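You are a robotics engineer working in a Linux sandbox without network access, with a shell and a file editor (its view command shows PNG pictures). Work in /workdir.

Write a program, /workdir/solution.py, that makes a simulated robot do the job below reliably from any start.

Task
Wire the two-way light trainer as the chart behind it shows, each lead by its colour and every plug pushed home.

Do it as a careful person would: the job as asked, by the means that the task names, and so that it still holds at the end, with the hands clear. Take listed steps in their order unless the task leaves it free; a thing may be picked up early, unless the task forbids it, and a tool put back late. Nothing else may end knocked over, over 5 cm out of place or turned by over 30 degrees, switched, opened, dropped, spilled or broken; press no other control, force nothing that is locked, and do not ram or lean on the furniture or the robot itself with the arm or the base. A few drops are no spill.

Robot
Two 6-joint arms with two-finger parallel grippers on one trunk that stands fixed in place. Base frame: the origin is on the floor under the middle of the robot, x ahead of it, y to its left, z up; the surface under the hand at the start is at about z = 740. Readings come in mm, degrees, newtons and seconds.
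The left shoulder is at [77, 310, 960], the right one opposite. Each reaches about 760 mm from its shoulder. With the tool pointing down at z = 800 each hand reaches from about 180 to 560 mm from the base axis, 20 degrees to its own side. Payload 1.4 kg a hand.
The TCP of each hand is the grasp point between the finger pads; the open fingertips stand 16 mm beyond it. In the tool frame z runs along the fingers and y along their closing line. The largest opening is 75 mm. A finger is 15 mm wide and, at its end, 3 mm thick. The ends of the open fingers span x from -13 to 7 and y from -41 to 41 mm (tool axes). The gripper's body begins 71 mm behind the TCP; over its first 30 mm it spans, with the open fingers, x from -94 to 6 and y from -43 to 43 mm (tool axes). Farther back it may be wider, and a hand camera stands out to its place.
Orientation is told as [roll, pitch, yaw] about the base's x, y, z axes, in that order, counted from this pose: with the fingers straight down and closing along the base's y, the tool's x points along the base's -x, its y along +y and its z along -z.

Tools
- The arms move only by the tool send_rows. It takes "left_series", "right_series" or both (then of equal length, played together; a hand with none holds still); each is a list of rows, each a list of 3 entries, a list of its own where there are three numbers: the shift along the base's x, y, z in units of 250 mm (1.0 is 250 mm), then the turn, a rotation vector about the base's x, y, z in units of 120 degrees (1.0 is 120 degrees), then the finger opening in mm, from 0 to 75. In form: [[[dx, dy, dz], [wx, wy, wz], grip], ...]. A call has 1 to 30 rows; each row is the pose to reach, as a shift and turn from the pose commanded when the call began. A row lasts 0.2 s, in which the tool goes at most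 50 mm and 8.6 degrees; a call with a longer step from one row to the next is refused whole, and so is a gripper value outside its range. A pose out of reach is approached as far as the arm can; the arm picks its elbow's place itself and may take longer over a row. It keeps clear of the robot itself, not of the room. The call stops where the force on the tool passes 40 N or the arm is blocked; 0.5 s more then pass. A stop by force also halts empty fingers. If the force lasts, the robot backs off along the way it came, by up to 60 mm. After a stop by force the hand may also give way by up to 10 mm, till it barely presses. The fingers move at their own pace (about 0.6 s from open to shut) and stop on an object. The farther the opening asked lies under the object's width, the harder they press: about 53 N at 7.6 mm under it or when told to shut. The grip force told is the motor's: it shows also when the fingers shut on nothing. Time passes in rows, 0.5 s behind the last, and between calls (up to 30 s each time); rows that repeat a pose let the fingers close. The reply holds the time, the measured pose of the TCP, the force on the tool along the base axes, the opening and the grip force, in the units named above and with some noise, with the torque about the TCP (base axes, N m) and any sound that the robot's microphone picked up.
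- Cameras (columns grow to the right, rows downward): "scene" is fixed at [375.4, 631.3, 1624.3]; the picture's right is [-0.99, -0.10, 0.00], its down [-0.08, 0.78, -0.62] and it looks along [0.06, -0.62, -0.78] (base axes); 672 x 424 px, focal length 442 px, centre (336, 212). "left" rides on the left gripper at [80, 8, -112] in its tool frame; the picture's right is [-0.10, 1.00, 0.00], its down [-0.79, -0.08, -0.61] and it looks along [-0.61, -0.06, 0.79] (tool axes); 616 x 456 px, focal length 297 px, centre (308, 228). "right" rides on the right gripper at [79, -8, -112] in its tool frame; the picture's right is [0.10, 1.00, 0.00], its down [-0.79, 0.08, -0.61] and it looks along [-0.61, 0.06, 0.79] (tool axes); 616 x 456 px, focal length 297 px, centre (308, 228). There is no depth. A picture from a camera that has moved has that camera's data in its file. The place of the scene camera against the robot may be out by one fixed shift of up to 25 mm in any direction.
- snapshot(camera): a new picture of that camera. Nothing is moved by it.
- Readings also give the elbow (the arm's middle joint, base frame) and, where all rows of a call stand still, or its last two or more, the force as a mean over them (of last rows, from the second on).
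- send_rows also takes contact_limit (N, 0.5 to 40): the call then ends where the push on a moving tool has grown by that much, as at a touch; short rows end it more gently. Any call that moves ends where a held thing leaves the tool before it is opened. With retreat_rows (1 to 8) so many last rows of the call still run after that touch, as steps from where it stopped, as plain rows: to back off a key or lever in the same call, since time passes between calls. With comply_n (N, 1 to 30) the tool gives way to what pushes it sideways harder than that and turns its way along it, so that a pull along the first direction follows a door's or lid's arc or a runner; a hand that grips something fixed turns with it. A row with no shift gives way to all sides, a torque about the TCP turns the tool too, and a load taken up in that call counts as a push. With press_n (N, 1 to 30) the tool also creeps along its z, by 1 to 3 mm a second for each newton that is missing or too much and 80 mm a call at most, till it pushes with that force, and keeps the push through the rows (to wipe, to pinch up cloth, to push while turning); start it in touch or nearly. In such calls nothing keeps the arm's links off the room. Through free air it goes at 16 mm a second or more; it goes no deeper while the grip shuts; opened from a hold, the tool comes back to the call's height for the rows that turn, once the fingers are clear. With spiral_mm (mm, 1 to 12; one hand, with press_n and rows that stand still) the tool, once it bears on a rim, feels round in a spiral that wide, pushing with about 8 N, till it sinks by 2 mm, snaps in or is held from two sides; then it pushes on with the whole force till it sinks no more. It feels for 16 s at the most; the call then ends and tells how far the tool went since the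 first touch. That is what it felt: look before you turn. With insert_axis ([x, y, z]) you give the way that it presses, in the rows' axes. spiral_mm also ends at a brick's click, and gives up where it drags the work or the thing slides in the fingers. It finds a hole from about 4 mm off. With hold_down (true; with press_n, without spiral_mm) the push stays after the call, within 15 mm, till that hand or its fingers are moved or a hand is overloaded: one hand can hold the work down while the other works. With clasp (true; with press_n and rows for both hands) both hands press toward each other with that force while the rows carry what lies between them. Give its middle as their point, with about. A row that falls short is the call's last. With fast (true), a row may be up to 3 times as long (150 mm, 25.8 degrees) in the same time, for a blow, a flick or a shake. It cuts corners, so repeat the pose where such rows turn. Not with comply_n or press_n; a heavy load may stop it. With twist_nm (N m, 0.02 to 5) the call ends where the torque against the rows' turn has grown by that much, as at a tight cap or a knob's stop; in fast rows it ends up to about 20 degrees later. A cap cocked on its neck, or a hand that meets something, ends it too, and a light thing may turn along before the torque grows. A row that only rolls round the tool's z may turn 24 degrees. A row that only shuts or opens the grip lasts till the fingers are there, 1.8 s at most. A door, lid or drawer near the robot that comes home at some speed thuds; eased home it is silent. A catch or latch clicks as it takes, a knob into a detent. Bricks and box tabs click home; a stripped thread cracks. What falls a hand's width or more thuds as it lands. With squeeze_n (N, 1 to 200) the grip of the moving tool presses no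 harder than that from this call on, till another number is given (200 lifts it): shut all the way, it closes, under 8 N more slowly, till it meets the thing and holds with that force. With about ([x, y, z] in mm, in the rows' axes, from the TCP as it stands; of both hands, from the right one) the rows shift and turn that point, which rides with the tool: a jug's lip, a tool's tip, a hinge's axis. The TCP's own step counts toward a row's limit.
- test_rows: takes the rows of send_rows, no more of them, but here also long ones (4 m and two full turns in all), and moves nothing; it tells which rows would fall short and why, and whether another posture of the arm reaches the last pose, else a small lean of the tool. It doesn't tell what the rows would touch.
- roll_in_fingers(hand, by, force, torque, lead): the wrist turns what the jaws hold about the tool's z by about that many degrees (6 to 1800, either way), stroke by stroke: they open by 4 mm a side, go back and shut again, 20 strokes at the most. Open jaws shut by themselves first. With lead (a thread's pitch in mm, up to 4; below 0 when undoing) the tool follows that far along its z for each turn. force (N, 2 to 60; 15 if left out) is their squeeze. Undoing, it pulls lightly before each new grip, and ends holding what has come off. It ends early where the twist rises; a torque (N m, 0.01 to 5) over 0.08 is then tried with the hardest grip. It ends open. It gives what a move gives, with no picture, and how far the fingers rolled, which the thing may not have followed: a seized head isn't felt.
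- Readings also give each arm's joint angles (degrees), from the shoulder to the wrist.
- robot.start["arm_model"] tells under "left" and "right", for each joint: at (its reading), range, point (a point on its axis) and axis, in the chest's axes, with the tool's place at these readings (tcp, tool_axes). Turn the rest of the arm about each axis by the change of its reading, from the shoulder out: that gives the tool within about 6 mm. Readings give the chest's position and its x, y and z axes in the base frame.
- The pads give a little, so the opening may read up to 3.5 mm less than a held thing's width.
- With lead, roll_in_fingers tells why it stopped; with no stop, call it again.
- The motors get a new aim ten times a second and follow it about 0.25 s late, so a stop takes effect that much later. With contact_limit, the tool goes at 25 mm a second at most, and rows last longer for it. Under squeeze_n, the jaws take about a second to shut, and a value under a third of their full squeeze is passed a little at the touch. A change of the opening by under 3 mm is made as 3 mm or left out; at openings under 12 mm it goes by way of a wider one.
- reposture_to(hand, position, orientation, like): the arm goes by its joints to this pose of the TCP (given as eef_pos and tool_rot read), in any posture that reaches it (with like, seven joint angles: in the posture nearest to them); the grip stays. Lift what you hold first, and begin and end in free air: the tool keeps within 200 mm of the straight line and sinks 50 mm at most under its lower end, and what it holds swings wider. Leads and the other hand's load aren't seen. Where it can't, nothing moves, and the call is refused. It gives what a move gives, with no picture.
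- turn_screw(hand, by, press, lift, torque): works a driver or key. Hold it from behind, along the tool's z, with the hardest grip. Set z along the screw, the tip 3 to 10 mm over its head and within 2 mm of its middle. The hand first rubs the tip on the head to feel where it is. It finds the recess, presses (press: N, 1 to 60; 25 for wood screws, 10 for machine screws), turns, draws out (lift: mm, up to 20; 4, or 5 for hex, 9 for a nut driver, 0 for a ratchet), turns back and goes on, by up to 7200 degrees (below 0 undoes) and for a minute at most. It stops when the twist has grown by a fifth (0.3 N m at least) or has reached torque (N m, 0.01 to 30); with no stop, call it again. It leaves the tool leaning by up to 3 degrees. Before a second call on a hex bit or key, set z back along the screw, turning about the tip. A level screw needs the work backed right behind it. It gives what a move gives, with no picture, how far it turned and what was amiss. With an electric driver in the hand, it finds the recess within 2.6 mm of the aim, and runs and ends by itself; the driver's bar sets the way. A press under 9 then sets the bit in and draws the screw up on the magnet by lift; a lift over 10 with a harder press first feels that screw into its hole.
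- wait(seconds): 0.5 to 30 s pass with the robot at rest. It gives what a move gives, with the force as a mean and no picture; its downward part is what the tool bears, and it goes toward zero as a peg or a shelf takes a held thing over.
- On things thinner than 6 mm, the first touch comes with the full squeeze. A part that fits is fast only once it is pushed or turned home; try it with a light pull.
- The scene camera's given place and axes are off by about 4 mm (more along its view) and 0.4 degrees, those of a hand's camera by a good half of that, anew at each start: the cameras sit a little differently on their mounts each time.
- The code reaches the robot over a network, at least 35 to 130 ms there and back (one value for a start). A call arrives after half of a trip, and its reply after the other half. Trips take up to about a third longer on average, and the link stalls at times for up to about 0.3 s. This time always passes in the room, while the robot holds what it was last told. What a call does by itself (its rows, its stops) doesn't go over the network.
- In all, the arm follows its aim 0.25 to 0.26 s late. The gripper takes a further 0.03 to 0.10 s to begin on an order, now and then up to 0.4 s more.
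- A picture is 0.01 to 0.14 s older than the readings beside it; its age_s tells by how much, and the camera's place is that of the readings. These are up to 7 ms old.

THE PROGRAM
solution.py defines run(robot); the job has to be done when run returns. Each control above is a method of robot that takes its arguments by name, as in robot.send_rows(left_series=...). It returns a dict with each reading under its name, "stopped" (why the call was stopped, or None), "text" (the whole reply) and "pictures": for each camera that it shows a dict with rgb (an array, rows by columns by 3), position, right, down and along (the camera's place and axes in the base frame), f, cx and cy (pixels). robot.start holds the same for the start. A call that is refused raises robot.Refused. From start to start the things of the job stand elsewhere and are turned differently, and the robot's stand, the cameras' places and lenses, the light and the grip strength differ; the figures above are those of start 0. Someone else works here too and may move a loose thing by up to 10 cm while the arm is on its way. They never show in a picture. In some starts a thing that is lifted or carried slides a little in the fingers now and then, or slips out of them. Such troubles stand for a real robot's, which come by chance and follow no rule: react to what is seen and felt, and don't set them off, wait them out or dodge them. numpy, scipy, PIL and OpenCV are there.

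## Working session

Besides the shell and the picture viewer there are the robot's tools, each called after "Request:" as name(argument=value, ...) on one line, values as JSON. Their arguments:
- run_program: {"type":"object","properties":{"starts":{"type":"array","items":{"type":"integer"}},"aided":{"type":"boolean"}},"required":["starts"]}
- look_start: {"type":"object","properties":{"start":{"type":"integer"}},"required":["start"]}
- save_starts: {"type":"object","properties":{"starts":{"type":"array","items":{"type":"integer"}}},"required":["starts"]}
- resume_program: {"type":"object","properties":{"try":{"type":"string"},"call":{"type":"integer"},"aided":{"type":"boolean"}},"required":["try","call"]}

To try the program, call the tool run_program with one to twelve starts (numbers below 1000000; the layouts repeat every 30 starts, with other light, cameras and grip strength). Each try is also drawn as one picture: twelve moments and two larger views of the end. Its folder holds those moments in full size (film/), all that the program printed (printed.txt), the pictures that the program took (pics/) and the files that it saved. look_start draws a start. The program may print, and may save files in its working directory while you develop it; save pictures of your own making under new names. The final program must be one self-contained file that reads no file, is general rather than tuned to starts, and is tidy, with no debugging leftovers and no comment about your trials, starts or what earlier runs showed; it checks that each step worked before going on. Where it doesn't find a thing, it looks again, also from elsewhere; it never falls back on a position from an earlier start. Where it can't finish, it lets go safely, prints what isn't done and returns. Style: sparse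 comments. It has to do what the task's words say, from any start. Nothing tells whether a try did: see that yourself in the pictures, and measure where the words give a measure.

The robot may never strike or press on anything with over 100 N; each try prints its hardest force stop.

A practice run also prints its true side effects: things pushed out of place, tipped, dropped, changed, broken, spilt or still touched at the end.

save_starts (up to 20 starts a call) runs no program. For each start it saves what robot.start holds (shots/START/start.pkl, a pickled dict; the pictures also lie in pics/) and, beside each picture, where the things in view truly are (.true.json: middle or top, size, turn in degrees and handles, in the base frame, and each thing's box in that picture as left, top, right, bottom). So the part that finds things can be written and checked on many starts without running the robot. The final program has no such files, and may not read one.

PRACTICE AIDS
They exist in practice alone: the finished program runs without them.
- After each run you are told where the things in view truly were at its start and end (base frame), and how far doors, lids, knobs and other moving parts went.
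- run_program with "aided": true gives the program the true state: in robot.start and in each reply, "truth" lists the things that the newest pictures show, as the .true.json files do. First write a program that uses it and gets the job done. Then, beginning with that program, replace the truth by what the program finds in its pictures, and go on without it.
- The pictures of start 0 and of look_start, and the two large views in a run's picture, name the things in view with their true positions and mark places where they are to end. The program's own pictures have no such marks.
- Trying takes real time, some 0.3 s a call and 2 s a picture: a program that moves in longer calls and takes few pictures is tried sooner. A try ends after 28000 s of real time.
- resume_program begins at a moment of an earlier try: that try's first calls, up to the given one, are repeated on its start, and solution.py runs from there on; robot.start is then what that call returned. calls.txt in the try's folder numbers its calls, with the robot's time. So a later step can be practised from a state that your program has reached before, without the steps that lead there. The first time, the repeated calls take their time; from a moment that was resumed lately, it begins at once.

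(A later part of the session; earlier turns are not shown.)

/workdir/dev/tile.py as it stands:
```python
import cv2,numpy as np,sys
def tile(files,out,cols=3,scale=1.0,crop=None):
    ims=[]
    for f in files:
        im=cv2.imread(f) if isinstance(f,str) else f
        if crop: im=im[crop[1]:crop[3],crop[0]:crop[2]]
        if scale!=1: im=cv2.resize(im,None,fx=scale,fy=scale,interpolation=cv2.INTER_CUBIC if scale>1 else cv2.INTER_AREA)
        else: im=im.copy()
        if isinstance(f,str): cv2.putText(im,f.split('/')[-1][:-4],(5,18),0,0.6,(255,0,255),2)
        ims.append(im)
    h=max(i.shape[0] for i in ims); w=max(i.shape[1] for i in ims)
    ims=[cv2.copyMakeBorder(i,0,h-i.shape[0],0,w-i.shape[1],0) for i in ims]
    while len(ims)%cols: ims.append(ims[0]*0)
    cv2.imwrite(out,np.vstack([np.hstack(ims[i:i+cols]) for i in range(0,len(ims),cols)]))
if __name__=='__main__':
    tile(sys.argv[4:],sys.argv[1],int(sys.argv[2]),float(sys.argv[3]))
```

```bash
cd /workdir/dev; cat p4b_hand.py p5_move.py p6_plan.py
```

```text
def plug_edges():
    """Pairs of points just inside and just outside the edges that show in the fingers, with weights."""
    edges = [((14.4, y, 5.4), (0.5, 0, 0.87), 1.0) for y in (-4, -3.3, -2.6, 2.6, 3.3, 4)]
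    edges += [((-14.2, y, 5.6), (0.5, 0, 0.87), 0.3) for y in (-3, -1, 1, 3)]
    for s in (1, -1):
        edges += [((-14.4, 4.2 * s, -5.3), (-0.5, 0.2 * s, -0.85), 0.7), ((-14.5, 5.2 * s, -4.8), (-0.35, 0.7 * s, -0.6), 0.7),
                  ((-14.3, 5.9 * s, -3), (0, s, 0), 0.4), ((-23.5, 2.5 * s, 0), (0, s, 0), 0.3)]
    points, normals, weights = map(np.array, zip(*edges))
    return points, normals, weights


def fit_hold(view, colour, hold, spread):
    """Corrects the pose of the plug in the fingers by its edges in the picture."""
    features = colour_features(view.rgb, view.free)
    image = np.log(blur(view.rgb.astype(np.float32), 0.5) + 12)
    wood, own = colour_map(features, 'wood'), colour_map(features, colour)
    points, normals, weights = plug_edges()
    changes = corners(np.arange(-12, 12.1, 1), np.arange(-7, 7.1, 0.33), np.arange(-24, 24.1, 2))
    plugs = hold.inv() @ Pose(np.insert(changes[:, :2], 1, 0, 1), about(1, changes[:, 2]))
    inner, outer = [view.in_hand.sample([image, wood, own], plugs(points + d * normals)) for d in (-0.6, 0.6)]
    contrast = norm(inner[0] - outer[0])
    score = contrast / (contrast + 0.2)
    rim = weights != 0.3
    deep, far = [view.in_hand.sample([wood, own], plugs(points + d * normals)) for d in (-1.5, 1.5)]
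    score += rim * (-0.6 * deep[0] + (0.4 * (deep[1] - far[1]) if colour in ('green', 'blue', 'orange') else 0))
    total = score @ weights - 1.2 * np.log1p(((changes / spread) ** 2).sum(1) / 2)
    best = total.argmax()
    near = np.exp(4 * (total - total[best])) * (np.abs(changes - changes[best]) <= (4, 2, 4)).all(1)
    change = near @ changes / near.sum()
    return (hold.inv() @ Pose([change[0], 0, change[1]], about(1, change[2]))).inv(), change, score[best] @ weights / weights.sum()


DITHER = np.outer((1.3, -1.1, 0.9, -0.7, 0.5, -0.3, 0.0), STICTION * [1, 1, -1, 1, 1, 1])


def glide(arm, start, goal, step=44.0, straight=True):
    """Tool poses from one joint vector to another, turning as the joints would."""
    a, b, count = arm.fk(start), arm.fk(goal), 1
    while True:
        poses = []
        for s in np.linspace(0, 1, count + 1):
            pose, line = arm.fk(start + (goal - start) * s), a.p + (b.p - a.p) * s
            poses.append(Pose(line if straight else np.r_[pose.p[:2], line[2]], pose.R))
        worst = max(max(norm(u.p - v.p) / step, norm(rotvec(u.R @ v.R.T)) / 7.8) for u, v in zip(poses, poses[1:]))
        if worst <= 1:
            return poses[1:]
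        count = max(count + 1, int(count * worst))


class Rig:
    """Moves the arms and takes pictures."""

    def __init__(self, robot):
        self.robot = robot
        self.arms = [Arm(robot.start, side) for side in SIDES]
        self.snapped = False
        self.reply = robot.start  #DBG

    def play(self, arm, path):
        """Plays a list of tool poses; returns why it stopped, or None."""
        while path:
            turns = [rotvec(pose.R @ arm.aim.R.T) for pose in path[:30]]
            turns = list(itertools.takewhile(lambda turn: norm(turn) < 150, turns))
            rows = [[((pose.p - arm.aim.p) / 250).tolist(), (turn / 120).tolist(), float(arm.grip)]
                    for pose, turn in zip(path, turns)]
            reply = self.robot.send_rows(**{arm.side + '_series': rows})
            self.reply = reply  #DBG
            arm.read(reply)
            self.snapped |= 'snap' in str(reply.get('heard'))
            arm.aim = arm.fk(arm.q) if reply['stopped'] else path[len(rows) - 1]
            arm.cmd, path = arm.joints_of(arm.aim, arm.q), path[len(rows):]
            LOG.append(('move', dict(side=arm.side, q=arm.q, cmd=arm.cmd, text=reply['text'] if reply['stopped'] or reply.get('heard') else '', clock=reply['clock'], F=arm.force, opening=arm.opening, n=len(rows))))  #DBG
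            if reply['stopped'] or reply.get('heard'): dbg('  !!', reply['clock'], reply['stopped'], reply.get('heard'))  #DBG
            if reply['stopped']:
                return reply['stopped']
        return None

    def drive(self, arm, goals, **manner):
        """Goes through joint goals, which may lie beyond what the hand touches."""
        return self.play(arm, [pose for start, goal in zip([arm.cmd] + list(goals), goals)
                               for pose in glide(arm, start, goal, **manner)])

    def move(self, arm, *goals, settle=False, **manner):
        """A move in free air. A dying swing about the last goal settles the joints' friction."""
        if not goals:
            return
        stopped = self.drive(arm, list(goals) + (list(goals[-1] + DITHER) if settle else []), **manner)
        if stopped:
            raise Setback(stopped)
        lag = arm.cmd - arm.q
        if np.abs(lag).max() > 3: dbg('  !! lag', lag, 'q', arm.q)  #DBG
        arm.cmd = arm.q + np.clip(lag * (0.65 if settle else 1), -1.5 * STICTION, 1.5 * STICTION)
        arm.aim = arm.fk(arm.cmd)

    def set_grip(self, arm, opening):
        arm.grip = opening
        self.play(arm, [arm.aim])

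    def look(self, arm):
        reply = self.robot.snapshot(camera=arm.side)
        view = View(arm, reply['pictures'][arm.side])
        view.truth = reply.get('truth')  #DBG
        self.n = getattr(self, 'n', 0) + 1; view.n = self.n  #DBG
        view.entry = dict(n=self.n, side=arm.side, picture={**reply['pictures'][arm.side], 'rgb': None}, truth=view.truth, opening=arm.opening, errors=arm.errors.copy(), shift=arm.mount_shift.copy(), q=view.q, place=self.calibration.place.copy(), seated=dict(self.seated), clock=self.reply['clock'])  #DBG
        LOG.append(('snap', view.entry))  #DBG
        return view


OPEN, SHUT = 28.0, 11.2
STANDOFF = 14.0
RELAY = 25.0
CAMERA_SOLID = corners((60, 100), (-30, 30), (-92, -135))
MOTOR_SOLID = corners((5, -90), (-55, 55), (-100, -200))
# Room that is better left alone: the chart behind the trainer and the bench to its sides.
SOFT_SOLIDS = [corners((200, 450), (-330, 330), (-40, 300)), corners((-190, 450), (540, 900), (-40, 30)),
               corners((-190, 450), (-900, -560), (-40, 30))]
STRIP = np.stack(np.meshgrid(np.arange(-200.0, 1, 2), np.arange(-420.0, 421, 2), [2 - SOCKET_HEIGHT], indexing='ij'), -1)[:, :, 0]

Plan = collections.namedtuple('Plan', 'cost arm plug tool turn tilt roll skew direct')


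def hand_points(opening):
    return np.array([a + (b - a) * s for solid in gripper_solids(opening) + [CAMERA_SOLID, MOTOR_SOLID]
                     for a, b in itertools.combinations(solid, 2) if norm(a - b) > 10 for s in (0, 0.25, 0.5, 0.75, 1)])


def clearance(tools, points, solids):
    points = tools(points).astype(np.float32)
    least = np.full(len(points), 99.0)
    for solid in solids:
        gap = np.maximum(np.float32(solid.min(0)) - points, points - np.float32(solid.max(0)))
        least = np.minimum(least, (norm(np.maximum(gap, 0)) + np.minimum(gap.max(-1), 0)).min(-1))
    return least


def grasp_poses(turn, tilt, roll, along, opening):
    """Tool poses in the frame of a lying plug, with the fingertips on the table."""
    R = hand_rotation(0, tilt, roll)
    z = -HALF - (R @ fingertips(opening).T)[..., 2, :].min(-1)
    hand = Pose(np.stack([-(R @ [2, 0, 16])[..., 0], -z * R[..., 2, 1] / R[..., 1, 1], z], -1), R)
    return Pose(np.multiply.outer(along, [1, 0, 0]), rot_z(turn)) @ hand


def at_socket(socket, depth, R=np.eye(3), offset=(0, 0)):
    """A plug's pose in the trainer frame, with the tip of its pin at that depth."""
    return Pose([depth, SOCKET_Y[socket] + offset[0], offset[1]], R) @ Pose([-PIN, 0, 0])


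class Planner:
    """Chooses arms, grasps and places to lay a plug down."""

    def __init__(self, calibration, seated):
        self.calibration, self.seated = calibration, seated
        self.arms = calibration.arms
        options = np.array(list(itertools.product((0, 180), (0, 10, -10, 20, -20, 30, -30), (0, 8, -8, 16, -16, 24, -24, 32, -32),
                                                  (25, 16, 34, 6), (-3, -7))), float)
        self.turn, self.skew, self.roll, self.tilt, self.along = options.T
        self.grasps = grasp_poses(self.turn + self.skew, self.tilt, self.roll, self.along, OPEN)
        self.holds = grasp_poses(0, self.tilt[:8], 0, self.along[:8], SHUT)
        self.style = (0.2 * np.abs(self.tilt - 25) + 0.2 * np.abs(self.roll) + self.roll ** 2 / 100 + self.turn / 40
                      + 0.1 * np.abs(self.skew) + self.skew ** 2 / 100 - 0.3 * (self.along + 3))
        self.open_hand, self.shut_hand = [np.unique(hand_points(o), axis=0) for o in (OPEN, SHUT)]
        self.clutter = np.full(STRIP.shape[:2], 0.3, np.float32)

    def solids(self):
        return TRAINER_SOLIDS + [corners((-44, 0), SOCKET_Y[s] + np.array([-7, 7]), (-7, 7)) for s in self.seated]

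    def table_cost(self, arm, tools):
        """The cost of putting the open hand at each of these poses; infinite where it cannot go."""
        leeway = np.minimum(arm.leeway(tools), arm.leeway(tools.moved([0, 0, 25])))
        cost, reached = np.full(len(leeway), np.inf), leeway > 1
        if reached.any():
            local = self.calibration.trainer.inv() @ tools[reached]
            cords = [corners((-80, -44), SOCKET_Y[s] + np.array([-15, 15]), (-30, 4)) for s in self.seated]
            hard = clearance(local, self.open_hand, self.solids())
            soft = clearance(local, self.open_hand, SOFT_SOLIDS + cords)
            cost[reached] = np.where(hard < -3, np.inf, 5 * ramp(leeway[reached], 10, 0) + 8 * ramp(hard, 14, 4)
                                     + 30 * ramp(hard, 4, -3) + 10 * ramp(soft, 5, -40))
        return cost

    def socket_cost(self, arm, holds, socket):
        """For each way of holding a plug, the cost of pushing it home and the best roll about its pin."""
        rolls, costs = np.array([0, 12, -12]), []
        for roll in rolls:
            home, before = [at_socket(socket, depth, about(0, roll)) @ holds for depth in (HOME, -STANDOFF)]
            leeway = np.minimum(arm.leeway(self.calibration.trainer @ home),
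                                arm.leeway(self.calibration.trainer @ before) + 7)
            room = clearance(home, self.shut_hand, TRAINER_SOLIDS)
            costs.append(np.where((leeway < 10) | (room < 0), np.inf,
                                  abs(roll) / 4 + 8 * ramp(leeway, 25, 10) + 10 * ramp(room, 4, 0)))
        return np.min(costs, 0), rolls[np.argmin(costs, 0)]

    def pick(self, plug, socket, arms):
        """The best way to pick a plug up: straight for its socket, or else to lay it down better."""
        tools, best = plug @ self.grasps, Plan(np.inf, *[None] * 8)
        for arm in arms:
            onward = np.resize(self.socket_cost(arm, self.holds, socket)[0], len(self.turn)) + self.turn
            cost = self.style + np.minimum(onward, RELAY) + 1e4 * (arm.leeway(tools) < 1)
            for batch in np.array_split(np.argsort(cost), 40):
                if cost[batch[0]] > min(best.cost, 1e3):
                    break
                total = cost[batch] + self.table_cost(arm, tools[batch])
                if total.min() < best.cost:
                    i = batch[total.argmin()]
                    best = Plan(total.min(), arm, plug, tools[i], self.turn[i], self.tilt[i], self.roll[i],
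                                self.skew[i], onward[i] < RELAY)
        return best

    def note_clutter(self, scan):
        points = self.calibration.trainer(STRIP)
        seen = scan.sees(points)
        self.clutter[seen] = 1 - scan.camera.sample([scan.wood], points)[0][seen]

    def resting_place(self, arm, hold, socket, anchor):
        """Where to lay a held plug so that some arm can take it from there to its socket."""
        x, y, yaw = corners(np.arange(-140, -50, 12), np.arange(-360, 361, 24), np.arange(-120, 121, 20)).T
        spots = Pose(np.stack([x, y, 0 * x + HALF - SOCKET_HEIGHT], -1), rot_z(yaw))
        cord = spots([[-55, 0, 0]])[:, 0]
        footprint = (spots(corners(np.arange(-18, 25, 3), np.arange(-18, 19, 3), (0,))) - STRIP[0, 0]) / 2
        clutter = cv2.remap(self.clutter, np.float32(footprint[..., 1]), np.float32(footprint[..., 0]), cv2.INTER_LINEAR)
        cost = 80 * clutter.mean(1) + 0.02 * np.abs(yaw) + 0.01 * np.abs(y - SOCKET_Y[socket]) + 10 * ramp(cord[:, 0], -165, -200)
        if anchor is not None:
            span = max(200, abs(SOCKET_Y[anchor] - SOCKET_Y[socket]))
            cost += np.maximum(0, norm(cord - [-60, SOCKET_Y[anchor], 0]) - span) / 2
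        spots = self.calibration.trainer @ spots
        takers = [(a, self.socket_cost(a, self.holds[:1], socket)[0][0]) for a in self.arms]
        takers = [(a, extra) for a, extra in takers if np.isfinite(extra)]
        if not takers:
            raise Setback('no arm reaches the socket')
        reached = (arm.leeway(spots @ hold) > 1) & np.any([a.leeway(spots @ self.grasps[0]) > 1 for a, _ in takers], 0)
        best = np.argsort(cost + 1e4 * ~reached)[:400]
        spots = spots[best]
        cost = cost[best] + self.table_cost(arm, spots @ hold) + np.min(
            [self.table_cost(a, spots @ self.grasps[0]) + extra for a, extra in takers], 0)
        if not np.isfinite(cost.min()):
            raise Setback('there is no place to lay the plug down')
        dbg('  rest', cost.min(), self.calibration.trainer.inv()(spots[cost.argmin()].p), spots[cost.argmin()].yaw - self.calibration.place[3], 'clutter', 100 * clutter.mean(1)[best][cost.argmin()])  #DBG
        return spots[cost.argmin()]
```

```bash
cd /workdir/dev; cat p7_job.py
```

```text
CARRY, TRANSIT = TABLE + 120, TABLE + 155
LANE = -115.0
FLEX = 0.4
SEATED_SOLIDS = (PLUG_BODY, PLUG_TAIL)


class Job(Rig):
    def __init__(self, robot):
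        super().__init__(robot)
        self.panel, self.calibration = Panel(), Calibration(self.arms)
        self.seated, self.known = {}, {colour: [] for colour in CHART}
        self.planner = Planner(self.calibration, self.seated)
        self.usable, self.busy = list(self.arms), None

    @property
    def trainer(self):
        return self.calibration.trainer

    def local(self, pose):
        return self.trainer.inv()(pose.p)

    def seated_solids(self):
        return [at_socket(socket, HOME)(solid) for socket in self.seated for solid in SEATED_SOLIDS]

    def rise(self, arm, height):
        tool = arm.tool()
        if tool.p[2] > height - 20:
            return []
        steps = [arm.q] + [arm.solve(tool.moved([0, 0, 25]))] * int(arm.leeway(tool.moved([0, 0, 25])) > 0)
        return steps[1:] + [arm.near(np.r_[tool.p[:2], height], *hand_angles(tool.R))]

    def park(self, arm):
        azimuth = 35 * arm.sign
        place = arm.base + rot_z(azimuth) @ [230, 0, 90]
        if norm(arm.tool().p - place) > 40:
            self.move(arm, *self.rise(arm, TRANSIT), arm.near(place, azimuth, 0), straight=False)

    def travel(self, arm, goal, settle=False):
        """Brings an empty hand over the top of things to a joint goal."""
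        if self.busy is not arm:
            self.park(self.arms[1 - self.arms.index(arm)])
            self.busy = arm
        tool, goals = arm.tool(goal), []
        if norm((tool.p - arm.tool().p)[:2]) > 30 or np.abs(goal - arm.q)[5] > 25:
            goals = self.rise(arm, TRANSIT)
            if tool.p[2] < TRANSIT - 20:
                goals.append(arm.near(np.r_[tool.p[:2], TRANSIT], *hand_angles(tool.R)))
        self.move(arm, *goals, goal, settle=settle, straight=False)

    def sight(self, view, held=()):
        """Matches the panel; returns the trainer's pose as it stands to this arm just now."""
        guess = view.camera.seen_from(self.trainer)
        guesses, reach = [guess], (14, 14)
        if self.calibration.count(view.arm) < 2:
            guesses, reach = [guess.at(Pose(guess.pose.p + [dx, 0, 0], rot([0, pitch, yaw]) @ guess.pose.R))
                              for dx in (-25, 0, 25) for pitch in (-2, 2) for yaw in (-5, 0, 5)], (90, 40)
        camera, matched, share, covariance = self.panel.locate(view, guesses, reach, self.seated_solids() + list(held))
        dbg('  sight', view.n, view.arm.side, matched, int(100 * share), camera.pose(Calibration.AHEAD) - guess.pose(Calibration.AHEAD), rotvec(camera.pose.R @ guess.pose.R.T))  #DBG
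        view.entry['sight'] = (camera.pose.p, camera.pose.R, matched, share)  #DBG
        if matched < 30 or share < 0.65:
            return None
        self.calibration.add_sighting(view, camera.pose, covariance)
        return view.camera.pose @ camera.pose.inv()

    def trainer_guesses(self):
        def suggested(pictures):
            found = [f for p in pictures for f in yellow_labels(np.asarray(p[0]), p[1])]
            return [pose for _, pose in sorted(found, key=lambda f: f[0])]

        pictures = self.robot.start['pictures']
        for names in (['scene'], SIDES):
            yield from suggested([(pictures[n]['rgb'], stated_camera(pictures[n])) for n in names])
        for arm in self.arms:
            for azimuth in (-40, 0, 40):
                self.travel(arm, arm.near(arm.base + rot_z(azimuth) @ [300, 0, 110], azimuth, 15))
                view = self.look(arm)
                yield from suggested([(view.rgb, view.camera)])

    def calibrate(self, arm):
        middle = np.clip(self.trainer.inv()(arm.base)[1] - 230 * arm.sign, -170, 170)
        views = [View(arm, self.robot.start['pictures'][arm.side])]
        for x, y, z, yaw, tilt, roll in ((-140, 20, 100, -10, 12, 0), (-150, -80, 75, 10, 25, 10), (-120, 110, 110, -45, 15, -10),
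                                         (-140, -30, 130, -5, 0, -12), (-100, -40, 60, 0, 25, 0), (-150, 60, 80, 25, 20, 0)):
            p = self.trainer([x, middle + y * arm.sign, z])
            self.travel(arm, arm.near(p, self.trainer.yaw + yaw * arm.sign, tilt, roll * arm.sign))
            views.append(self.look(arm))
            shift = fingertip_shift(arm, views)
            if shift is not None and not self.calibration.count(arm):
                arm.mount_shift = shift
            dbg('  shift', shift)  #DBG
            self.sight(views[-1])
            if self.calibration.count(arm) >= 5 or len(views) > 3 and not self.calibration.count(arm):
                break
        dbg('calibrated', arm.side, self.calibration.place, arm.errors)  #DBG
        return self.calibration.count(arm) >= 2

    def survey(self):
        for guess in self.trainer_guesses():
            self.calibration.place, self.calibration.records = np.r_[guess.p, guess.yaw], []
            lane = self.trainer([[LANE, y, 0] for y in range(-270, 271, 30)])
            arms = [arm for arm in self.arms if norm(lane - arm.base).min() < 580]
            self.usable = [arm for arm in arms if self.calibrate(arm)]
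            if self.usable:
                return self.search(CHART)
        raise Setback('the trainer was not found')

    def scan(self, view, colours, centre, radius):
        """Looks for plugs round a point of the table and brings the list of known ones up to date."""
        hidden = [self.trainer(solid) for solid in TRAINER_SOLIDS + self.seated_solids()]
        scan = TableScan(view.rgb, view.camera, view.free, hidden)
        self.planner.note_clutter(scan)
        for colour in colours:
            found = [(score, plug) for score, plug in scan.plugs(colour, centre, radius) if self.local(plug)[0] > -205]
            dbg('  scan', view.n, colour, *[f'{s:.2f}@{np.r_[self.local(p)[:2], wrap(p.yaw - self.trainer.yaw)].round().astype(int).tolist()}' for s, p in found])  #DBG
            view.entry.setdefault('scans', []).append((colour, centre, radius, [(s, p.p, p.yaw) for s, p in found]))  #DBG
            if view.truth and len(colours) == 1: found = self.aided(view, colour, centre, radius, found)  #DBG
            self.known[colour] = found + [
                (score, plug) for score, plug in self.known[colour]
                if all(norm(plug.p - new.p) > 25 for _, new in found)
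                and not (np.abs(plug.p - centre).max() < radius and scan.sees(plug.p[None, None]))]
        return [plug for _, plug in found]

    def aided(self, view, colour, centre, radius, found):  #DBG
        true = [lying(*(np.array(t['centre']) - 8 * rot_z(t['yaw'] + 90)[:, 0])[:2], t['yaw'] + 90) for t in view.truth if t['name'] == colour + ' plug' and t['centre'][2] < 756]  #DBG
        dbg('     true', *[np.r_[self.local(p)[:2], wrap(p.yaw - self.trainer.yaw)].round().astype(int).tolist() for p in true])  #DBG
        return found  #DBG

    def inspect(self, point, colours, radius, arms=None):
        arm = min(arms or self.usable, key=lambda a: norm(point - a.base) - 120 * (a is self.busy))
        yaw = heading(point - arm.base)
        self.travel(arm, arm.near(np.r_[point[:2], TABLE + 165] - 85 * rot_z(yaw)[:, 0], yaw, 15))
        return self.scan(self.look(arm), colours, point, radius)

    def search(self, colours, enough=lambda: False):
        zones = [self.trainer([x, y, HALF - SOCKET_HEIGHT]) for x, y in
                 ((110, 350), (-85, 330), (-85, 110), (-85, -110), (-85, -330), (110, -350))]
        start = (self.busy or self.usable[0]).tool().p
        for zone in sorted(zones, key=lambda z: norm(z - start)):
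            self.inspect(zone, colours, 170)
            if enough():
                return

    def choose(self, colour, sockets):
        """The best plan for any known plug of a colour, and the socket it is for."""
        options = []
        for score, plug in self.known[colour]:
            socket = min(sockets, key=lambda s: abs(SOCKET_Y[s] - self.local(plug)[1]))
            plan = self.planner.pick(plug, socket, self.usable)
            options.append((plan.cost + 60 * ramp(score, 0.6, 0.3), plan, socket))
        options = [option for option in options if np.isfinite(option[0])]
        return min(options, key=lambda option: option[0])[1:] if options else (None, None)

    def hover(self, colour, sockets):
        """Goes to a plug and looks at it from above till the plan for it stands."""
        for _ in range(8):
            plan, socket = self.choose(colour, sockets)
            if plan is None:
                self.search([colour], lambda: self.choose(colour, sockets)[0])
                plan, socket = self.choose(colour, sockets)
                if plan is None:
                    raise Setback('no plug within reach was found')
            dbg(' plan', colour, socket, plan.arm.side, plan.cost, self.local(plan.plug)[:2], wrap(plan.plug.yaw - self.trainer.yaw), 'turn/tilt/roll/skew', plan.turn, plan.tilt, plan.roll, plan.skew, plan.direct)  #DBG
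            arm = plan.arm
            arm.grip = 50
            self.travel(arm, arm.near(plan.tool.p + [0, 0, 80], *hand_angles(plan.tool.R)))
            before = [plug for _, plug in self.known[colour]]
            self.known[colour] = [k for k in self.known[colour] if k[1] is not plan.plug]
            for plug in self.scan(self.look(arm), [colour], plan.plug.p, 120):
                if norm(plug.p - plan.plug.p) < 20 and abs(wrap(plug.yaw - plan.plug.yaw)) < 25:
                    new = self.planner.pick(plug, socket, [arm])
                    if new.cost < plan.cost + 12 and norm(rotvec(new.tool.R @ plan.tool.R.T)) < 40:
                        return new, socket
        raise Setback('no plug could be made out')

    def pick(self, colour, plan):
        """Takes a plug off the table; returns the tool's pose in the plug's frame."""
        arm, plug = plan.arm, plan.plug
        grasp = plug.inv() @ plan.tool
        arm.grip = OPEN + 0.15 * abs(plan.skew)
        for _ in range(3):
            self.move(arm, arm.near((plug @ grasp).p + [0, 0, 60], *hand_angles((plug @ grasp).R)),
                      arm.solve((plug @ grasp).moved([0, 0, 24])), settle=True, step=25)
            found = [p for p in self.scan(self.look(arm), [colour], plug.p, 36)
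                     if norm(p.p - plug.p) < 14 and abs(wrap(p.yaw - plug.yaw)) < 20]
            if not found:
                raise Setback('the plug is not where it was')
            moved, plug = norm(found[0].p - plug.p), found[0]
            if moved < 6:
                break
        self.set_down(arm, plug @ grasp)
        touch = arm.tool()
        gap = touch(fingertips(arm.opening))[:, 2].min() - TABLE
        dbg('  touch', plug.inv()(touch.p) - grasp.p, 'gap', gap, 'F', arm.force)  #DBG
        if abs(gap) < 5:
            self.calibration.add_touch(arm)
        view = self.look(arm); self.scan(view, [colour], plug.p, 30)  #DBG
        self.set_grip(arm, 0)
        dbg('  grip', arm.opening, arm.tool().p - touch.p)  #DBG
        self.known[colour] = [k for k in self.known[colour] if norm(k[1].p - plug.p) > 15]
        if not 10 < arm.opening < 13:
            raise Setback('the grip is not clean')
        along = plug.inv()(touch([2, 0, 16]))[0]
        return grasp_poses(plan.turn, plan.tilt, 0, along, SHUT)

    def set_down(self, arm, tool):
        q = arm.solve(tool)
        press = arm.solve(tool.moved([0, 0, -2])) + arm.give(q, np.array([0, 0, -2.5]), [8, 0, 16])
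        if self.drive(arm, [arm.solve(tool.moved([0, 0, 8]))] + list(press + 0.8 * DITHER), step=12):
            raise Setback('the hand met something on its way down')

    def carry(self, arm, hold, goal, anchor, twin):
        """Lifts the held plug and brings it along the front of the trainer to above a pose."""
        tool, target = arm.tool(), self.trainer.inv()(goal.p)
        yaw, tilt, _ = hand_angles(tool.R)
        here = self.local(tool)
        slack = np.zeros(3) if anchor is None else rot_z(heading(self.trainer([-60, SOCKET_Y[anchor], 0]) - tool.p))[:, 0]
        self.move(arm, arm.near(tool.p + [0, 0, 40] + 8 * slack, *hand_angles(tool.R)),
                  arm.near(np.r_[tool.p[:2], CARRY] + 30 * slack, yaw, tilt), step=25)
        view = self.look(arm); view.entry['hold'] = (hold.p, hold.R)  #DBG
        self.check_held(arm)
        stops = []
        if anchor is None and twin is not None and twin[0] > -40 and norm(twin - target) > 270:
            # Draws the other plug out from beside the trainer, so that it does not catch at the corner.
            stops.append((-270, np.sign(twin[1]) * max(abs(twin[1]), 350), TABLE + 220))
        elif here[0] > -70:
            stops.append((LANE, here[1], CARRY))
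        last = hand_angles(goal.R)
        goals = [arm.near(np.r_[self.trainer([x, y, 0])[:2], z], yaw, tilt) for x, y, z in stops]
        goals.append(arm.near(np.r_[self.trainer([min(target[0], LANE + 20), target[1], 0])[:2], CARRY], *last))
        self.move(arm, *goals, step=32)
        self.check_held(arm)

    def check_held(self, arm):
        if not 10 < arm.opening < 13:
            raise Setback('the plug has left the fingers')

    def lay_down(self, arm, hold, colour, socket, anchor, twin):
        spot = self.planner.resting_place(arm, hold, socket, anchor)
        self.carry(arm, hold, spot @ hold, anchor, twin)
        self.move(arm, arm.solve((spot @ hold).moved([0, 0, 24])), step=25)
        self.set_down(arm, spot @ hold)
        self.let_go(arm)
        self.known[colour].append((1.0, spot))

    def let_go(self, arm):
        self.set_grip(arm, 25)
        self.move(arm, *self.rise(arm, arm.tool().p[2] + 70), step=20)

    def insert(self, arm, hold, socket, roll):
        frame = self.trainer

        def aim(depth, offset=(0, 0), force=0.0, torque=(0, 0), turn=(0, 0)):
            q = arm.solve(frame @ at_socket(socket, depth, rot([0, *turn]) @ about(0, roll), offset) @ hold)
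            return q + arm.give(q, frame.R[:, 0] * force, hold.inv()([PIN, 0, 0]), frame.R @ [0, *torque])

        def tip():
            plug = frame.inv() @ arm.tool() @ hold.inv()
            return plug([PIN, 0, 0]) - [0, SOCKET_Y[socket], 0], np.degrees([-plug.R[2, 0], plug.R[1, 0]])

        def push(force, wiggle=0.0, turn=(0, 0)):
            depth = min(tip()[0][0] + 2.5, HOME + FLEX * force)
            torques = [(0, 0)] + wiggle * np.array([(0, 0), (1, 0), (1, 0), (-1, 0), (-1, 0), (0, 1), (0, 1), (0, -1), (0, -1), (0, 0)])
            stopped = self.drive(arm, [aim(depth, (0, 0), force, torque, turn) for torque in torques[:10 if wiggle else 2]], step=20)
            dbg('   push', force, wiggle, *tip(), 'F', arm.force @ frame.R, self.snapped)  #DBG
            return stopped

        self.move(arm, arm.near((frame @ at_socket(socket, -30, offset=(0, 35)) @ hold).p, *hand_angles((frame @ at_socket(socket, 0, about(0, roll)) @ hold).R)), step=25)
        self.snapped = False
        for attempt in range(4):
            self.move(arm, aim(-STANDOFF), settle=True, step=20)
            self.check_held(arm)
            view = self.look(arm)
            view.entry['hold'] = (hold.p, hold.R); view.entry['socket'] = socket  #DBG
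            frame = self.sight(view, [(self.trainer.inv() @ arm.tool() @ hold.inv())(s) for s in SEATED_SOLIDS]) or self.trainer
            dbg('  before', *tip(), 'frame', (self.trainer.inv() @ frame)([0, SOCKET_Y[socket], 0]) - [0, SOCKET_Y[socket], 0], self.true_plug(view, socket))  #DBG
            for _ in range(3):
                self.move(arm, aim(-6), settle=True)
                dbg('   aligned', *tip())  #DBG
                if norm(tip()[0][1:]) < 1.2:
                    break
            goals = [aim(depth, force=force) + (-1) ** i * DITHER[0] * 0.7
                     for i, (depth, force) in enumerate(((-4, 0), (-2, 0), (0, 0), (1, 1), (2, 2), (3, 2)))]
            if attempt:
                goals += [aim(3, r * np.array([np.cos(a), np.sin(a)]), 3) + (-1) ** i * DITHER[0] * 0.7 for i, (r, a) in
                          enumerate(zip(np.r_[np.linspace(2, 3 + 1.5 * attempt, 16), 4, 2], np.arange(18) * 0.8))]
            self.drive(arm, goals + [aim(4, force=3)])
            dbg('   met', *tip(), 'F', arm.force @ frame.R)  #DBG
            push(7), push(11)
            if self.snapped or tip()[0][0] - FLEX * 11 > 3:
                break
            self.look(arm)  #DBG
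            self.drive(arm, [aim(0), aim(-5)], step=15)
        else:
            raise Setback('the pin does not find the socket')
        turn = np.zeros(2)
        for force in (15, 19, 22, 25, 28, 28):
            if self.snapped or push(force, 0.3, turn):
                break
            turn = np.clip(turn - 0.5 * (tip()[1] - [-0.04 * force, 0]), -4, 4)
        self.drive(arm, [aim(min(tip()[0][0], HOME + 3), force=5), aim(HOME if self.snapped else tip()[0][0] - 10)], step=20)
        self.drive(arm, [arm.cmd + d for d in 0.6 * DITHER])
        dbg('   eased', *tip(), 'F', arm.force @ frame.R)  #DBG
        if not self.snapped:
            self.look(arm)  #DBG
            self.drive(arm, [aim(5, force=-8), aim(-5, force=-8), aim(-STANDOFF), aim(-STANDOFF - 10)], step=10)
            raise Setback('the plug does not go home')

    def true_plug(self, view, socket):  #DBG
        near = [t for t in view.truth or [] if 'plug' in t['name'] and norm(np.array(t['centre']) - view.arm.tool().p) < 35]  #DBG
        return [(np.round(self.trainer.inv()(np.array(t['centre'], float)) - [0, SOCKET_Y[socket], 0], 1).tolist(), round(wrap(t['yaw'] + 90 - self.trainer.yaw)), t['tilt']) for t in near]  #DBG

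    def plug_in(self, colour):
        """Moves one plug of a lead a step on: into its socket, or to a place from where that can be done."""
        sockets = [s for s in CHART[colour] if s not in self.seated]
        anchor = next((s for s in CHART[colour] if s in self.seated), None)
        plan, socket = self.hover(colour, sockets)
        arm, hold = plan.arm, self.pick(colour, plan)
        twin = next((self.local(plug) for _, plug in sorted(self.known[colour], key=lambda k: norm(k[1].p - plan.plug.p))), None)
        (cost,), (roll,) = self.planner.socket_cost(arm, hold[None], socket)
        if plan.turn or not plan.direct and cost >= RELAY or not np.isfinite(cost):
            return self.lay_down(arm, hold, colour, socket, anchor, twin)
        self.carry(arm, hold, self.trainer @ at_socket(socket, -STANDOFF) @ hold, anchor, twin)
        try:
            self.insert(arm, hold, socket, roll)
        except Setback as setback:
            dbg('  setback in insert:', setback)  #DBG
            self.check_held(arm)
            return self.lay_down(arm, hold, colour, socket, anchor, None)
        self.seated[socket] = colour
        self.let_go(arm)
        arm.grip = 75
        self.inspect(self.trainer([-85, 0.7 * SOCKET_Y[socket], HALF - SOCKET_HEIGHT]), [colour], 250, [arm])

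    def recover(self):
        arm = self.busy
        if arm.grip < 25:
            self.set_grip(arm, 25)
        arm.grip = max(arm.grip, arm.opening)
        try:
            self.move(arm, *self.rise(arm, TRANSIT), step=20)
        except Setback:
            pass

    def urgency(self, colour):
        first, second = CHART[colour]
        return -max(second - first, 4), min([self.local(plug)[0] for _, plug in self.known[colour]] + [500])

    def wire(self):
        self.survey()
        for colour in sorted(CHART, key=self.urgency):
            for _ in range(8):
                if all(socket in self.seated for socket in CHART[colour]):
                    break
                dbg('==', colour, self.reply['clock'], sorted(self.seated))  #DBG
                try:
                    self.plug_in(colour)
                except Setback as setback:
                    dbg('  SETBACK', setback)  #DBG
                    self.recover()


def run(robot):
    job = Job(robot)
    try:
        job.wire()
        for arm in job.arms:
            job.park(arm)
    except Setback as setback:
        print('Stopped:', setback)
    except Exception:  #DBG
        traceback.print_exc(); dbg(traceback.format_exc())  #DBG
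    pickle.dump((LOG, {**robot.start, 'pictures': {k: {**p, 'rgb': None} for k, p in robot.start['pictures'].items()}}), open('log.pkl', 'wb'))  #DBG
    missing = [f'{colour} to socket {socket + 1}' for colour in CHART for socket in CHART[colour] if socket not in job.seated]
    print('Not done: ' + ', '.join(missing) if missing else 'All plugs are home.')
```

```bash
cd /workdir/dev; cat lib.py t_hand.py; ls ../runs; cat ../runs/014_start16/dbg.txt | cut -c1-200 | head -150
```

```text
import json,sys,os,glob
PARTS=[p for p in sorted(os.listdir('/workdir/dev')) if p[0]=='p' and p[1].isdigit() and p.endswith('.py')]
for _p in PARTS: exec(compile(open('/workdir/dev/'+_p).read(),'/workdir/dev/'+_p,'exec'))
np.set_printoptions(precision=1,suppress=True,linewidth=170)
def dbg(*a): pass
class Run:
    def __init__(s,name):
        s.dir=glob.glob(f'/workdir/runs/*{name}')[-1]
        s.log,s.start=pickle.load(open(s.dir+'/log.pkl','rb'))
        s.snaps={e['n']:e for t,e in s.log if t=='snap'}
        s.files=sorted((f for f in glob.glob(s.dir+'/pics/*.png') if not f.split('/')[-1].startswith('000') and 'scene' not in f),key=lambda f:int(f.split('/')[-1].split('_')[0]))
        s.arms={x:Arm(s.start,x) for x in SIDES}
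    def view(s,n,final=False):
        import copy
        e=s.snaps[n]; a=copy.copy(s.arms[e['side']]); a.errors=e['errors']; a.mount_shift=e['shift']; a.opening=e['opening']; a.q=e['q']
        v=View(a,{**e['picture'],'rgb':cv2.imread(s.files[n-1])[...,::-1].copy()}); v.truth=e['truth']; v.n=n; v.entry=e
        v.trainer=Pose(e['place'][:3],rot_z(e['place'][3])); return v
    def sheet(s,ns,cols=3,scale=0.8,out='/workdir/dev/t.png'):
        ims=[]
        for n in ns:
            im=cv2.imread(s.files[n-1])[::-1,::-1].copy(); cv2.putText(im,str(n),(5,22),0,0.8,(255,0,255),2); ims.append(im)
        tile(ims,out,cols,scale)
def zoomed(v,cam,centre,half=60,z=5):
    u,w=cam.project(np.array(centre,float))
    M=np.array([[z,0,(half-u)*z],[0,z,(half-w)*z]])
    im=cv2.warpAffine(np.ascontiguousarray(v.rgb[...,::-1]),M,(2*half*z,2*half*z),flags=cv2.INTER_CUBIC)
    return im,Camera(cam.pose,cam.f*z,cam.centre*z+M[:,2])
def outline(im,cam,solids,pose,col):
    for s in solids: cv2.polylines(im,[cv2.convexHull((cam.project(pose(s))*16).astype(np.int32))],True,col,1,cv2.LINE_AA,4)
from tile import tile
exec(open('lib.py').read())
ims=[]
for name,lo,hi in eval(sys.argv[1]):
  r=Run(name)
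  for n,e in r.snaps.items():
    if 'hold' in e and lo<=n<hi:
        v=r.view(n); col=[r.snaps[k]['scans'][-1][0] for k in range(n,0,-1) if 'scans' in r.snaps[k]][0]
        hold=Pose(*e['hold']); t0=time.time()
        new,ch,q=fit_hold(v,col,hold,np.array([2.5,0.8,2.5])); dt=time.time()-t0
        im,cam=zoomed(v,v.in_hand,[3,0,11],half=44,z=3)
        P,N,W=plug_edges()
        for u,w in cam.project(new.inv()(P)): cv2.circle(im,(int(u),int(w)),1,(0,255,255),-1)
        im=im[:,40:-40].copy()
        tr=[t['tilt']-90 for t in e['truth'] or [] if 'plug' in t['name'] and norm(np.array(t['centre'])-v.arm.tool().p)<35]
        pl=v.arm.tool()@new.inv()
        cv2.putText(im,f'{n} q{q:.2f}',(5,15),0,0.5,(255,0,255),2); cv2.putText(im,f'{ch.round(1)}',(0,240),0,0.5,(255,255,255),1)
        cv2.putText(im,f'{np.degrees(-pl.R[2,0]):.0f} vs {tr}',(0,258),0,0.5,(255,255,255),1); ims.append(im)
print(len(ims),dt); tile(ims[:50],'t.png',10)
002_start1
004_start0
005_start0
005_start1
005_start2
006_start0
007_start0
008_start0
009_start0
010_start0
011_start0
012_start0
013_start0
014_start0
014_start16
  shift [-0.1, -0.6, -1.8]
  sight 1 left 154 89 [14.1, 6.3, 1.6] [0.2, -1.3, -2.6]
  shift [-0.2, -0.6, -2.0]
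  sight 2 left 150 93 [4.9, 0.6, -1.5] [0.7, 1.3, 0.5]
  shift [-0.2, -0.6, -2.0]
  sight 3 left 110 81 [0.5, -0.6, -0.3] [0.3, -0.0, -0.1]
  shift [-0.1, -0.6, -2.1]
  sight 4 left 120 86 [0.8, 1.0, 0.0] [0.1, -0.2, 0.1]
  shift [-0.1, -0.6, -2.1]
  sight 5 left 178 93 [0.2, 0.9, 0.2] [-0.1, 0.3, -0.1]
calibrated left [472.0, -69.7, 779.9, -0.4] [-0.0, -0.2, 0.2, -1.1, 0.2, -3.3, 0.1, 0.1, -0.0, 0.1, 0.0]
  shift [-1.1, 1.6, -1.8]
  sight 6 right 155 92 [1.5, 7.2, 3.4] [2.1, -2.3, -1.3]
  shift [-1.1, 1.6, -1.8]
  sight 7 right 166 93 [0.4, -0.7, -1.6] [-0.1, 0.2, -0.1]
  shift [-1.1, 1.6, -1.8]
  sight 8 right 182 91 [-0.7, 1.8, 0.6] [-0.1, -0.5, 0.1]
  shift [-1.2, 1.7, -1.6]
  sight 9 right 124 93 [0.8, -0.9, -0.6] [-0.0, -0.4, -0.1]
  shift [-1.2, 1.7, -1.6]
  sight 10 right 173 92 [-0.3, -0.2, 0.4] [0.0, 0.1, 0.1]
calibrated right [477.5, -63.9, 779.9, 0.6] [0.5, -0.3, 0.4, -3.0, -0.4, 0.7, 0.2, 0.1, 0.2, -0.1, -0.0]
  scan 11 green 0.64@[-86, 95, -58] 0.49@[-46, 120, -56]
  scan 11 blue
  scan 11 brown
  scan 11 black
  scan 11 grey
  scan 11 orange
  scan 12 green
  scan 12 blue 0.71@[-87, -147, 79] 0.70@[-42, -156, 79]
  scan 12 brown
  scan 12 black
  scan 12 grey
  scan 12 orange
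  scan 13 green
  scan 13 blue
  scan 13 brown 0.36@[49, 339, -73]
  scan 13 black
  scan 13 grey 0.49@[-62, 273, -102] 0.44@[-107, 284, -103]
  scan 13 orange
  scan 14 green
  scan 14 blue 0.69@[-89, -147, 79] 0.68@[-44, -155, 79]
  scan 14 brown
  scan 14 black 0.52@[92, -359, 68]
  scan 14 grey
  scan 14 orange 0.78@[-14, -333, 103] 0.77@[-58, -344, 105]
  scan 15 green
  scan 15 blue
  scan 15 brown 0.70@[49, 340, -75] 0.60@[94, 351, -75]
  scan 15 black
  scan 15 grey 0.35@[201, 321, 81]
  scan 15 orange
  scan 16 green
  scan 16 blue
  scan 16 brown
  scan 16 black 0.70@[94, -360, 67] 0.63@[137, -376, 69]
  scan 16 grey
  scan 16 orange 0.58@[-12, -333, 105]
== green 55.2 []
 plan green 0 left 0.0 [-85.6, 95.4] -58.0 turn/tilt/roll/skew 0.0 25.0 0.0 0.0 True
  scan 17 green 0.71@[-86, 94, -59] 0.67@[-47, 118, -57]
     true [-53, 113, -59] [-92, 89, -59]
  scan 18 green 0.66@[-86, 95, -59] 0.64@[-47, 120, -56]
     true [-53, 113, -59] [-92, 89, -59]
  touch [-4.4, -1.9, -0.8] gap -0.9 F [-1.0, 0.8, 5.6]
  scan 19 green 0.62@[-86, 97, -58]
     true [-52, 113, -59] [-92, 89, -59]
  grip 11.1 [0.4, 0.1, 0.6]
  sight 21 left 72 83 [-0.6, -1.5, 0.6] [-0.2, 0.2, -0.4]
  before [-15.1, -1.8, -1.3] [0.3, -0.4] frame [0.4, 1.1, -0.4] []
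   aligned [-6.8, -1.1, 0.5] [0.1, -0.2]
   aligned [-7.8, 0.4, -2.2] [0.2, -0.0]
   aligned [-6.9, 0.2, -1.0] [0.2, -0.1]
   met [1.4, -1.3, 1.8] [0.0, -0.1] F [-5.1, -0.1, -1.0]
   push 7 0.0 [2.5, -1.0, 2.4] [-0.2, 0.0] F [-7.4, 0.2, 0.8] False
   push 11 0.0 [3.8, -1.3, 2.6] [-0.4, 0.1] F [-13.0, 0.8, 2.0] False
  sight 23 left 73 82 [-0.3, -0.3, 0.4] [-0.1, 0.3, -0.2]
  before [-14.4, 2.0, -1.8] [0.3, 0.3] frame [0.2, 0.2, -0.2] []
   aligned [-4.3, -1.3, 3.2] [-0.5, 0.0]
   aligned [-4.9, -0.5, 1.4] [-0.3, -0.0]
   aligned [-5.6, -0.6, -0.2] [-0.0, -0.1]
   met [5.3, 0.7, -1.1] [-0.4, 0.2] F [-2.4, -0.2, -3.1]
   push 7 0.0 [7.3, 0.9, -0.4] [-0.3, 0.3] F [-6.0, 1.9, -2.6] False
   push 11 0.0 [12.7, 0.8, 0.0] [-1.0, 0.5] F [-7.8, 1.4, -3.7] False
   push 15 0.3 [15.7, 0.7, 0.6] [-0.3, -0.3] F [-12.4, -0.7, -3.6] False
  !! 111.8 None snap
   push 19 0.3 [21.1, 0.7, 1.2] [-0.7, 0.1] F [-16.0, -0.0, -4.7] True
   eased [15.8, -0.3, -1.3] [0.2, -0.2] F [-0.5, -0.1, -0.1]
  scan 24 green 0.52@[-46, 117, -56]
     true
== green 120.9 [0]
 plan green 11 right 3.5 [-46.0, 117.5] -55.7 turn/tilt/roll/skew 0.0 25.0 8.0 0.0 True
  scan 25 green 0.72@[-46, 120, -57]
     true
  scan 26 green 0.69@[-45, 120, -57]
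     true
  touch [-0.2, -2.7, -0.7] gap -0.5 F [-0.4, 0.4, 4.7]
  scan 27 green 0.68@[-45, 120, -57]
     true
  grip 11.3 [-0.2, -0.6, -0.3]
  sight 29 right 75 86 [0.8, 0.9, 1.7] [0.3, 0.1, 0.3]
  before [-14.6, 2.1, 0.5] [0.3, 0.5] frame [-0.4, -0.2, -1.3] []
   aligned [-7.0, 0.6, -1.5] [0.2, 0.2]
   aligned [-5.1, -0.3, -0.9] [0.1, 0.1]
   met [2.9, -0.5, 0.9] [-0.2, -0.4] F [-1.2, 0.8, -1.2]
   push 7 0.0 [7.1, 0.1, 1.0] [-0.7, -0.3] F [-5.4, -0.2, -2.6] False
   push 11 0.0 [12.6, -1.0, 1.5] [-1.3, -0.4] F [-5.4, 0.4, -7.3] False
   push 15 0.3 [16.2, -1.3, 2.2] [-0.5, -0.6] F [-12.4, -0.5, -3.3] False
  !! 158.7 None snap
   push 19 0.3 [21.0, -1.3, 2.3] [-0.7, -0.4] F [-14.7, 0.3, -3.6] True
   eased [15.4, -0.6, 0.2] [-0.2, -0.3] F [0.7, 0.4, -0.3]
  scan 30 green
     true
== blue 167.6 [0, 11]
 plan blue 10 right 0.0 [-87.8, -147.6] 79.4 turn/tilt/roll/skew 0.0 25.0 0.0 0.0 True
  scan 31 blue 0.72@[-42, -156, 79] 0.64@[-87, -148, 80]
     true [-95, -152, 79] [-50, -160, 79]
  scan 32 blue 0.67@[-87, -149, 80]
     true [-95, -152, 79] [-50, -160, 79]
  touch [-2.2, 3.1, -1.6] gap -1.8 F [-0.6, 0.8, 1.3]
  scan 33 blue 0.59@[-88, -151, 80]
     true [-95, -151, 79] [-50, -160, 79]
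  grip 11.2 [1.3, 0.3, 0.2]
  !! 179.4 stopped in row 5 (right hand): the held thing left the tool; the commanded pose is now the measured one thud
  SETBACK stopped in row 5 (right hand): the held thing left the tool; the commanded pose is now the measured one
== blue 181.7 [0, 11]
 plan blue 10 right 3.4 [-42.0, -156.1] 79.2 turn/tilt/roll/skew 0.0 25.0 -8.0 0.0 True
  scan 34 blue 0.75@[-41, -155, 80] 0.58@[-79, -146, 79]
     true [-88, -149, 76] [-50, -160, 79]
  scan 35 blue 0.61@[-42, -156, 80] 0.57@[-79, -147, 79]
     true [-88, -149, 76] [-50, -160, 79]
  touch [-1.0, 5.8, -1.9] gap -1.5 F [0.3, -0.4, 3.9]
  scan 36 blue 0.36@[-41, -156, 79]
     true [-87, -149, 76] [-50, -160, 79]
  grip 11.3 [0.5, 0.4, -0.0]
  sight 38 right 79 85 [0.2, 0.8, 0.9] [0.3, -0.0, 0.5]
  before [-17.0, 2.6, -1.1] [0.6, 0.5] frame [-0.2, -0.6, -0.7] [([-46.6, -2.6, -1.5], -1, 90)]
   aligned [-6.8, 1.9, -0.3] [0.3, 0.4]
   aligned [-7.2, 0.5, -0.7] [0.2, 0.0]
   met [1.6, 0.5, 0.4] [-0.2, 0.2] F [-4.3, -0.6, -0.5]
   push 7 0.0 [5.4, -0.4, 0.5] [-0.5, -0.1] F [-4.4, -1.6, -5.4] False
   push 11 0.0 [11.7, -0.6, 1.0] [-1.2, -0.2] F [-7.3, 0.2, -5.8] False
   push 15 0.3 [14.9, -0.7, 1.3] [-0.5, -0.4] F [-12.6, 0.5, -3.7] False
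   push 19 0.3 [17.9, -0.9, 1.9] [-0.5, -0.1] F [-15.2, 0.7, -2.7] False
  !! 216.2 None snap
   push 22 0.3 [21.7, -0.7, 1.9] [-0.7, 0.1] F [-17.9, 0.7, -2.4] True
   eased [15.0, 0.2, -0.2] [0.1, 0.4] F [-0.8, 0.8, 0.4]
  scan 39 blue 0.49@[-78, -76, 69]
     true [-83, -82, 69]
== blue 225.4 [0, 10, 11]
```

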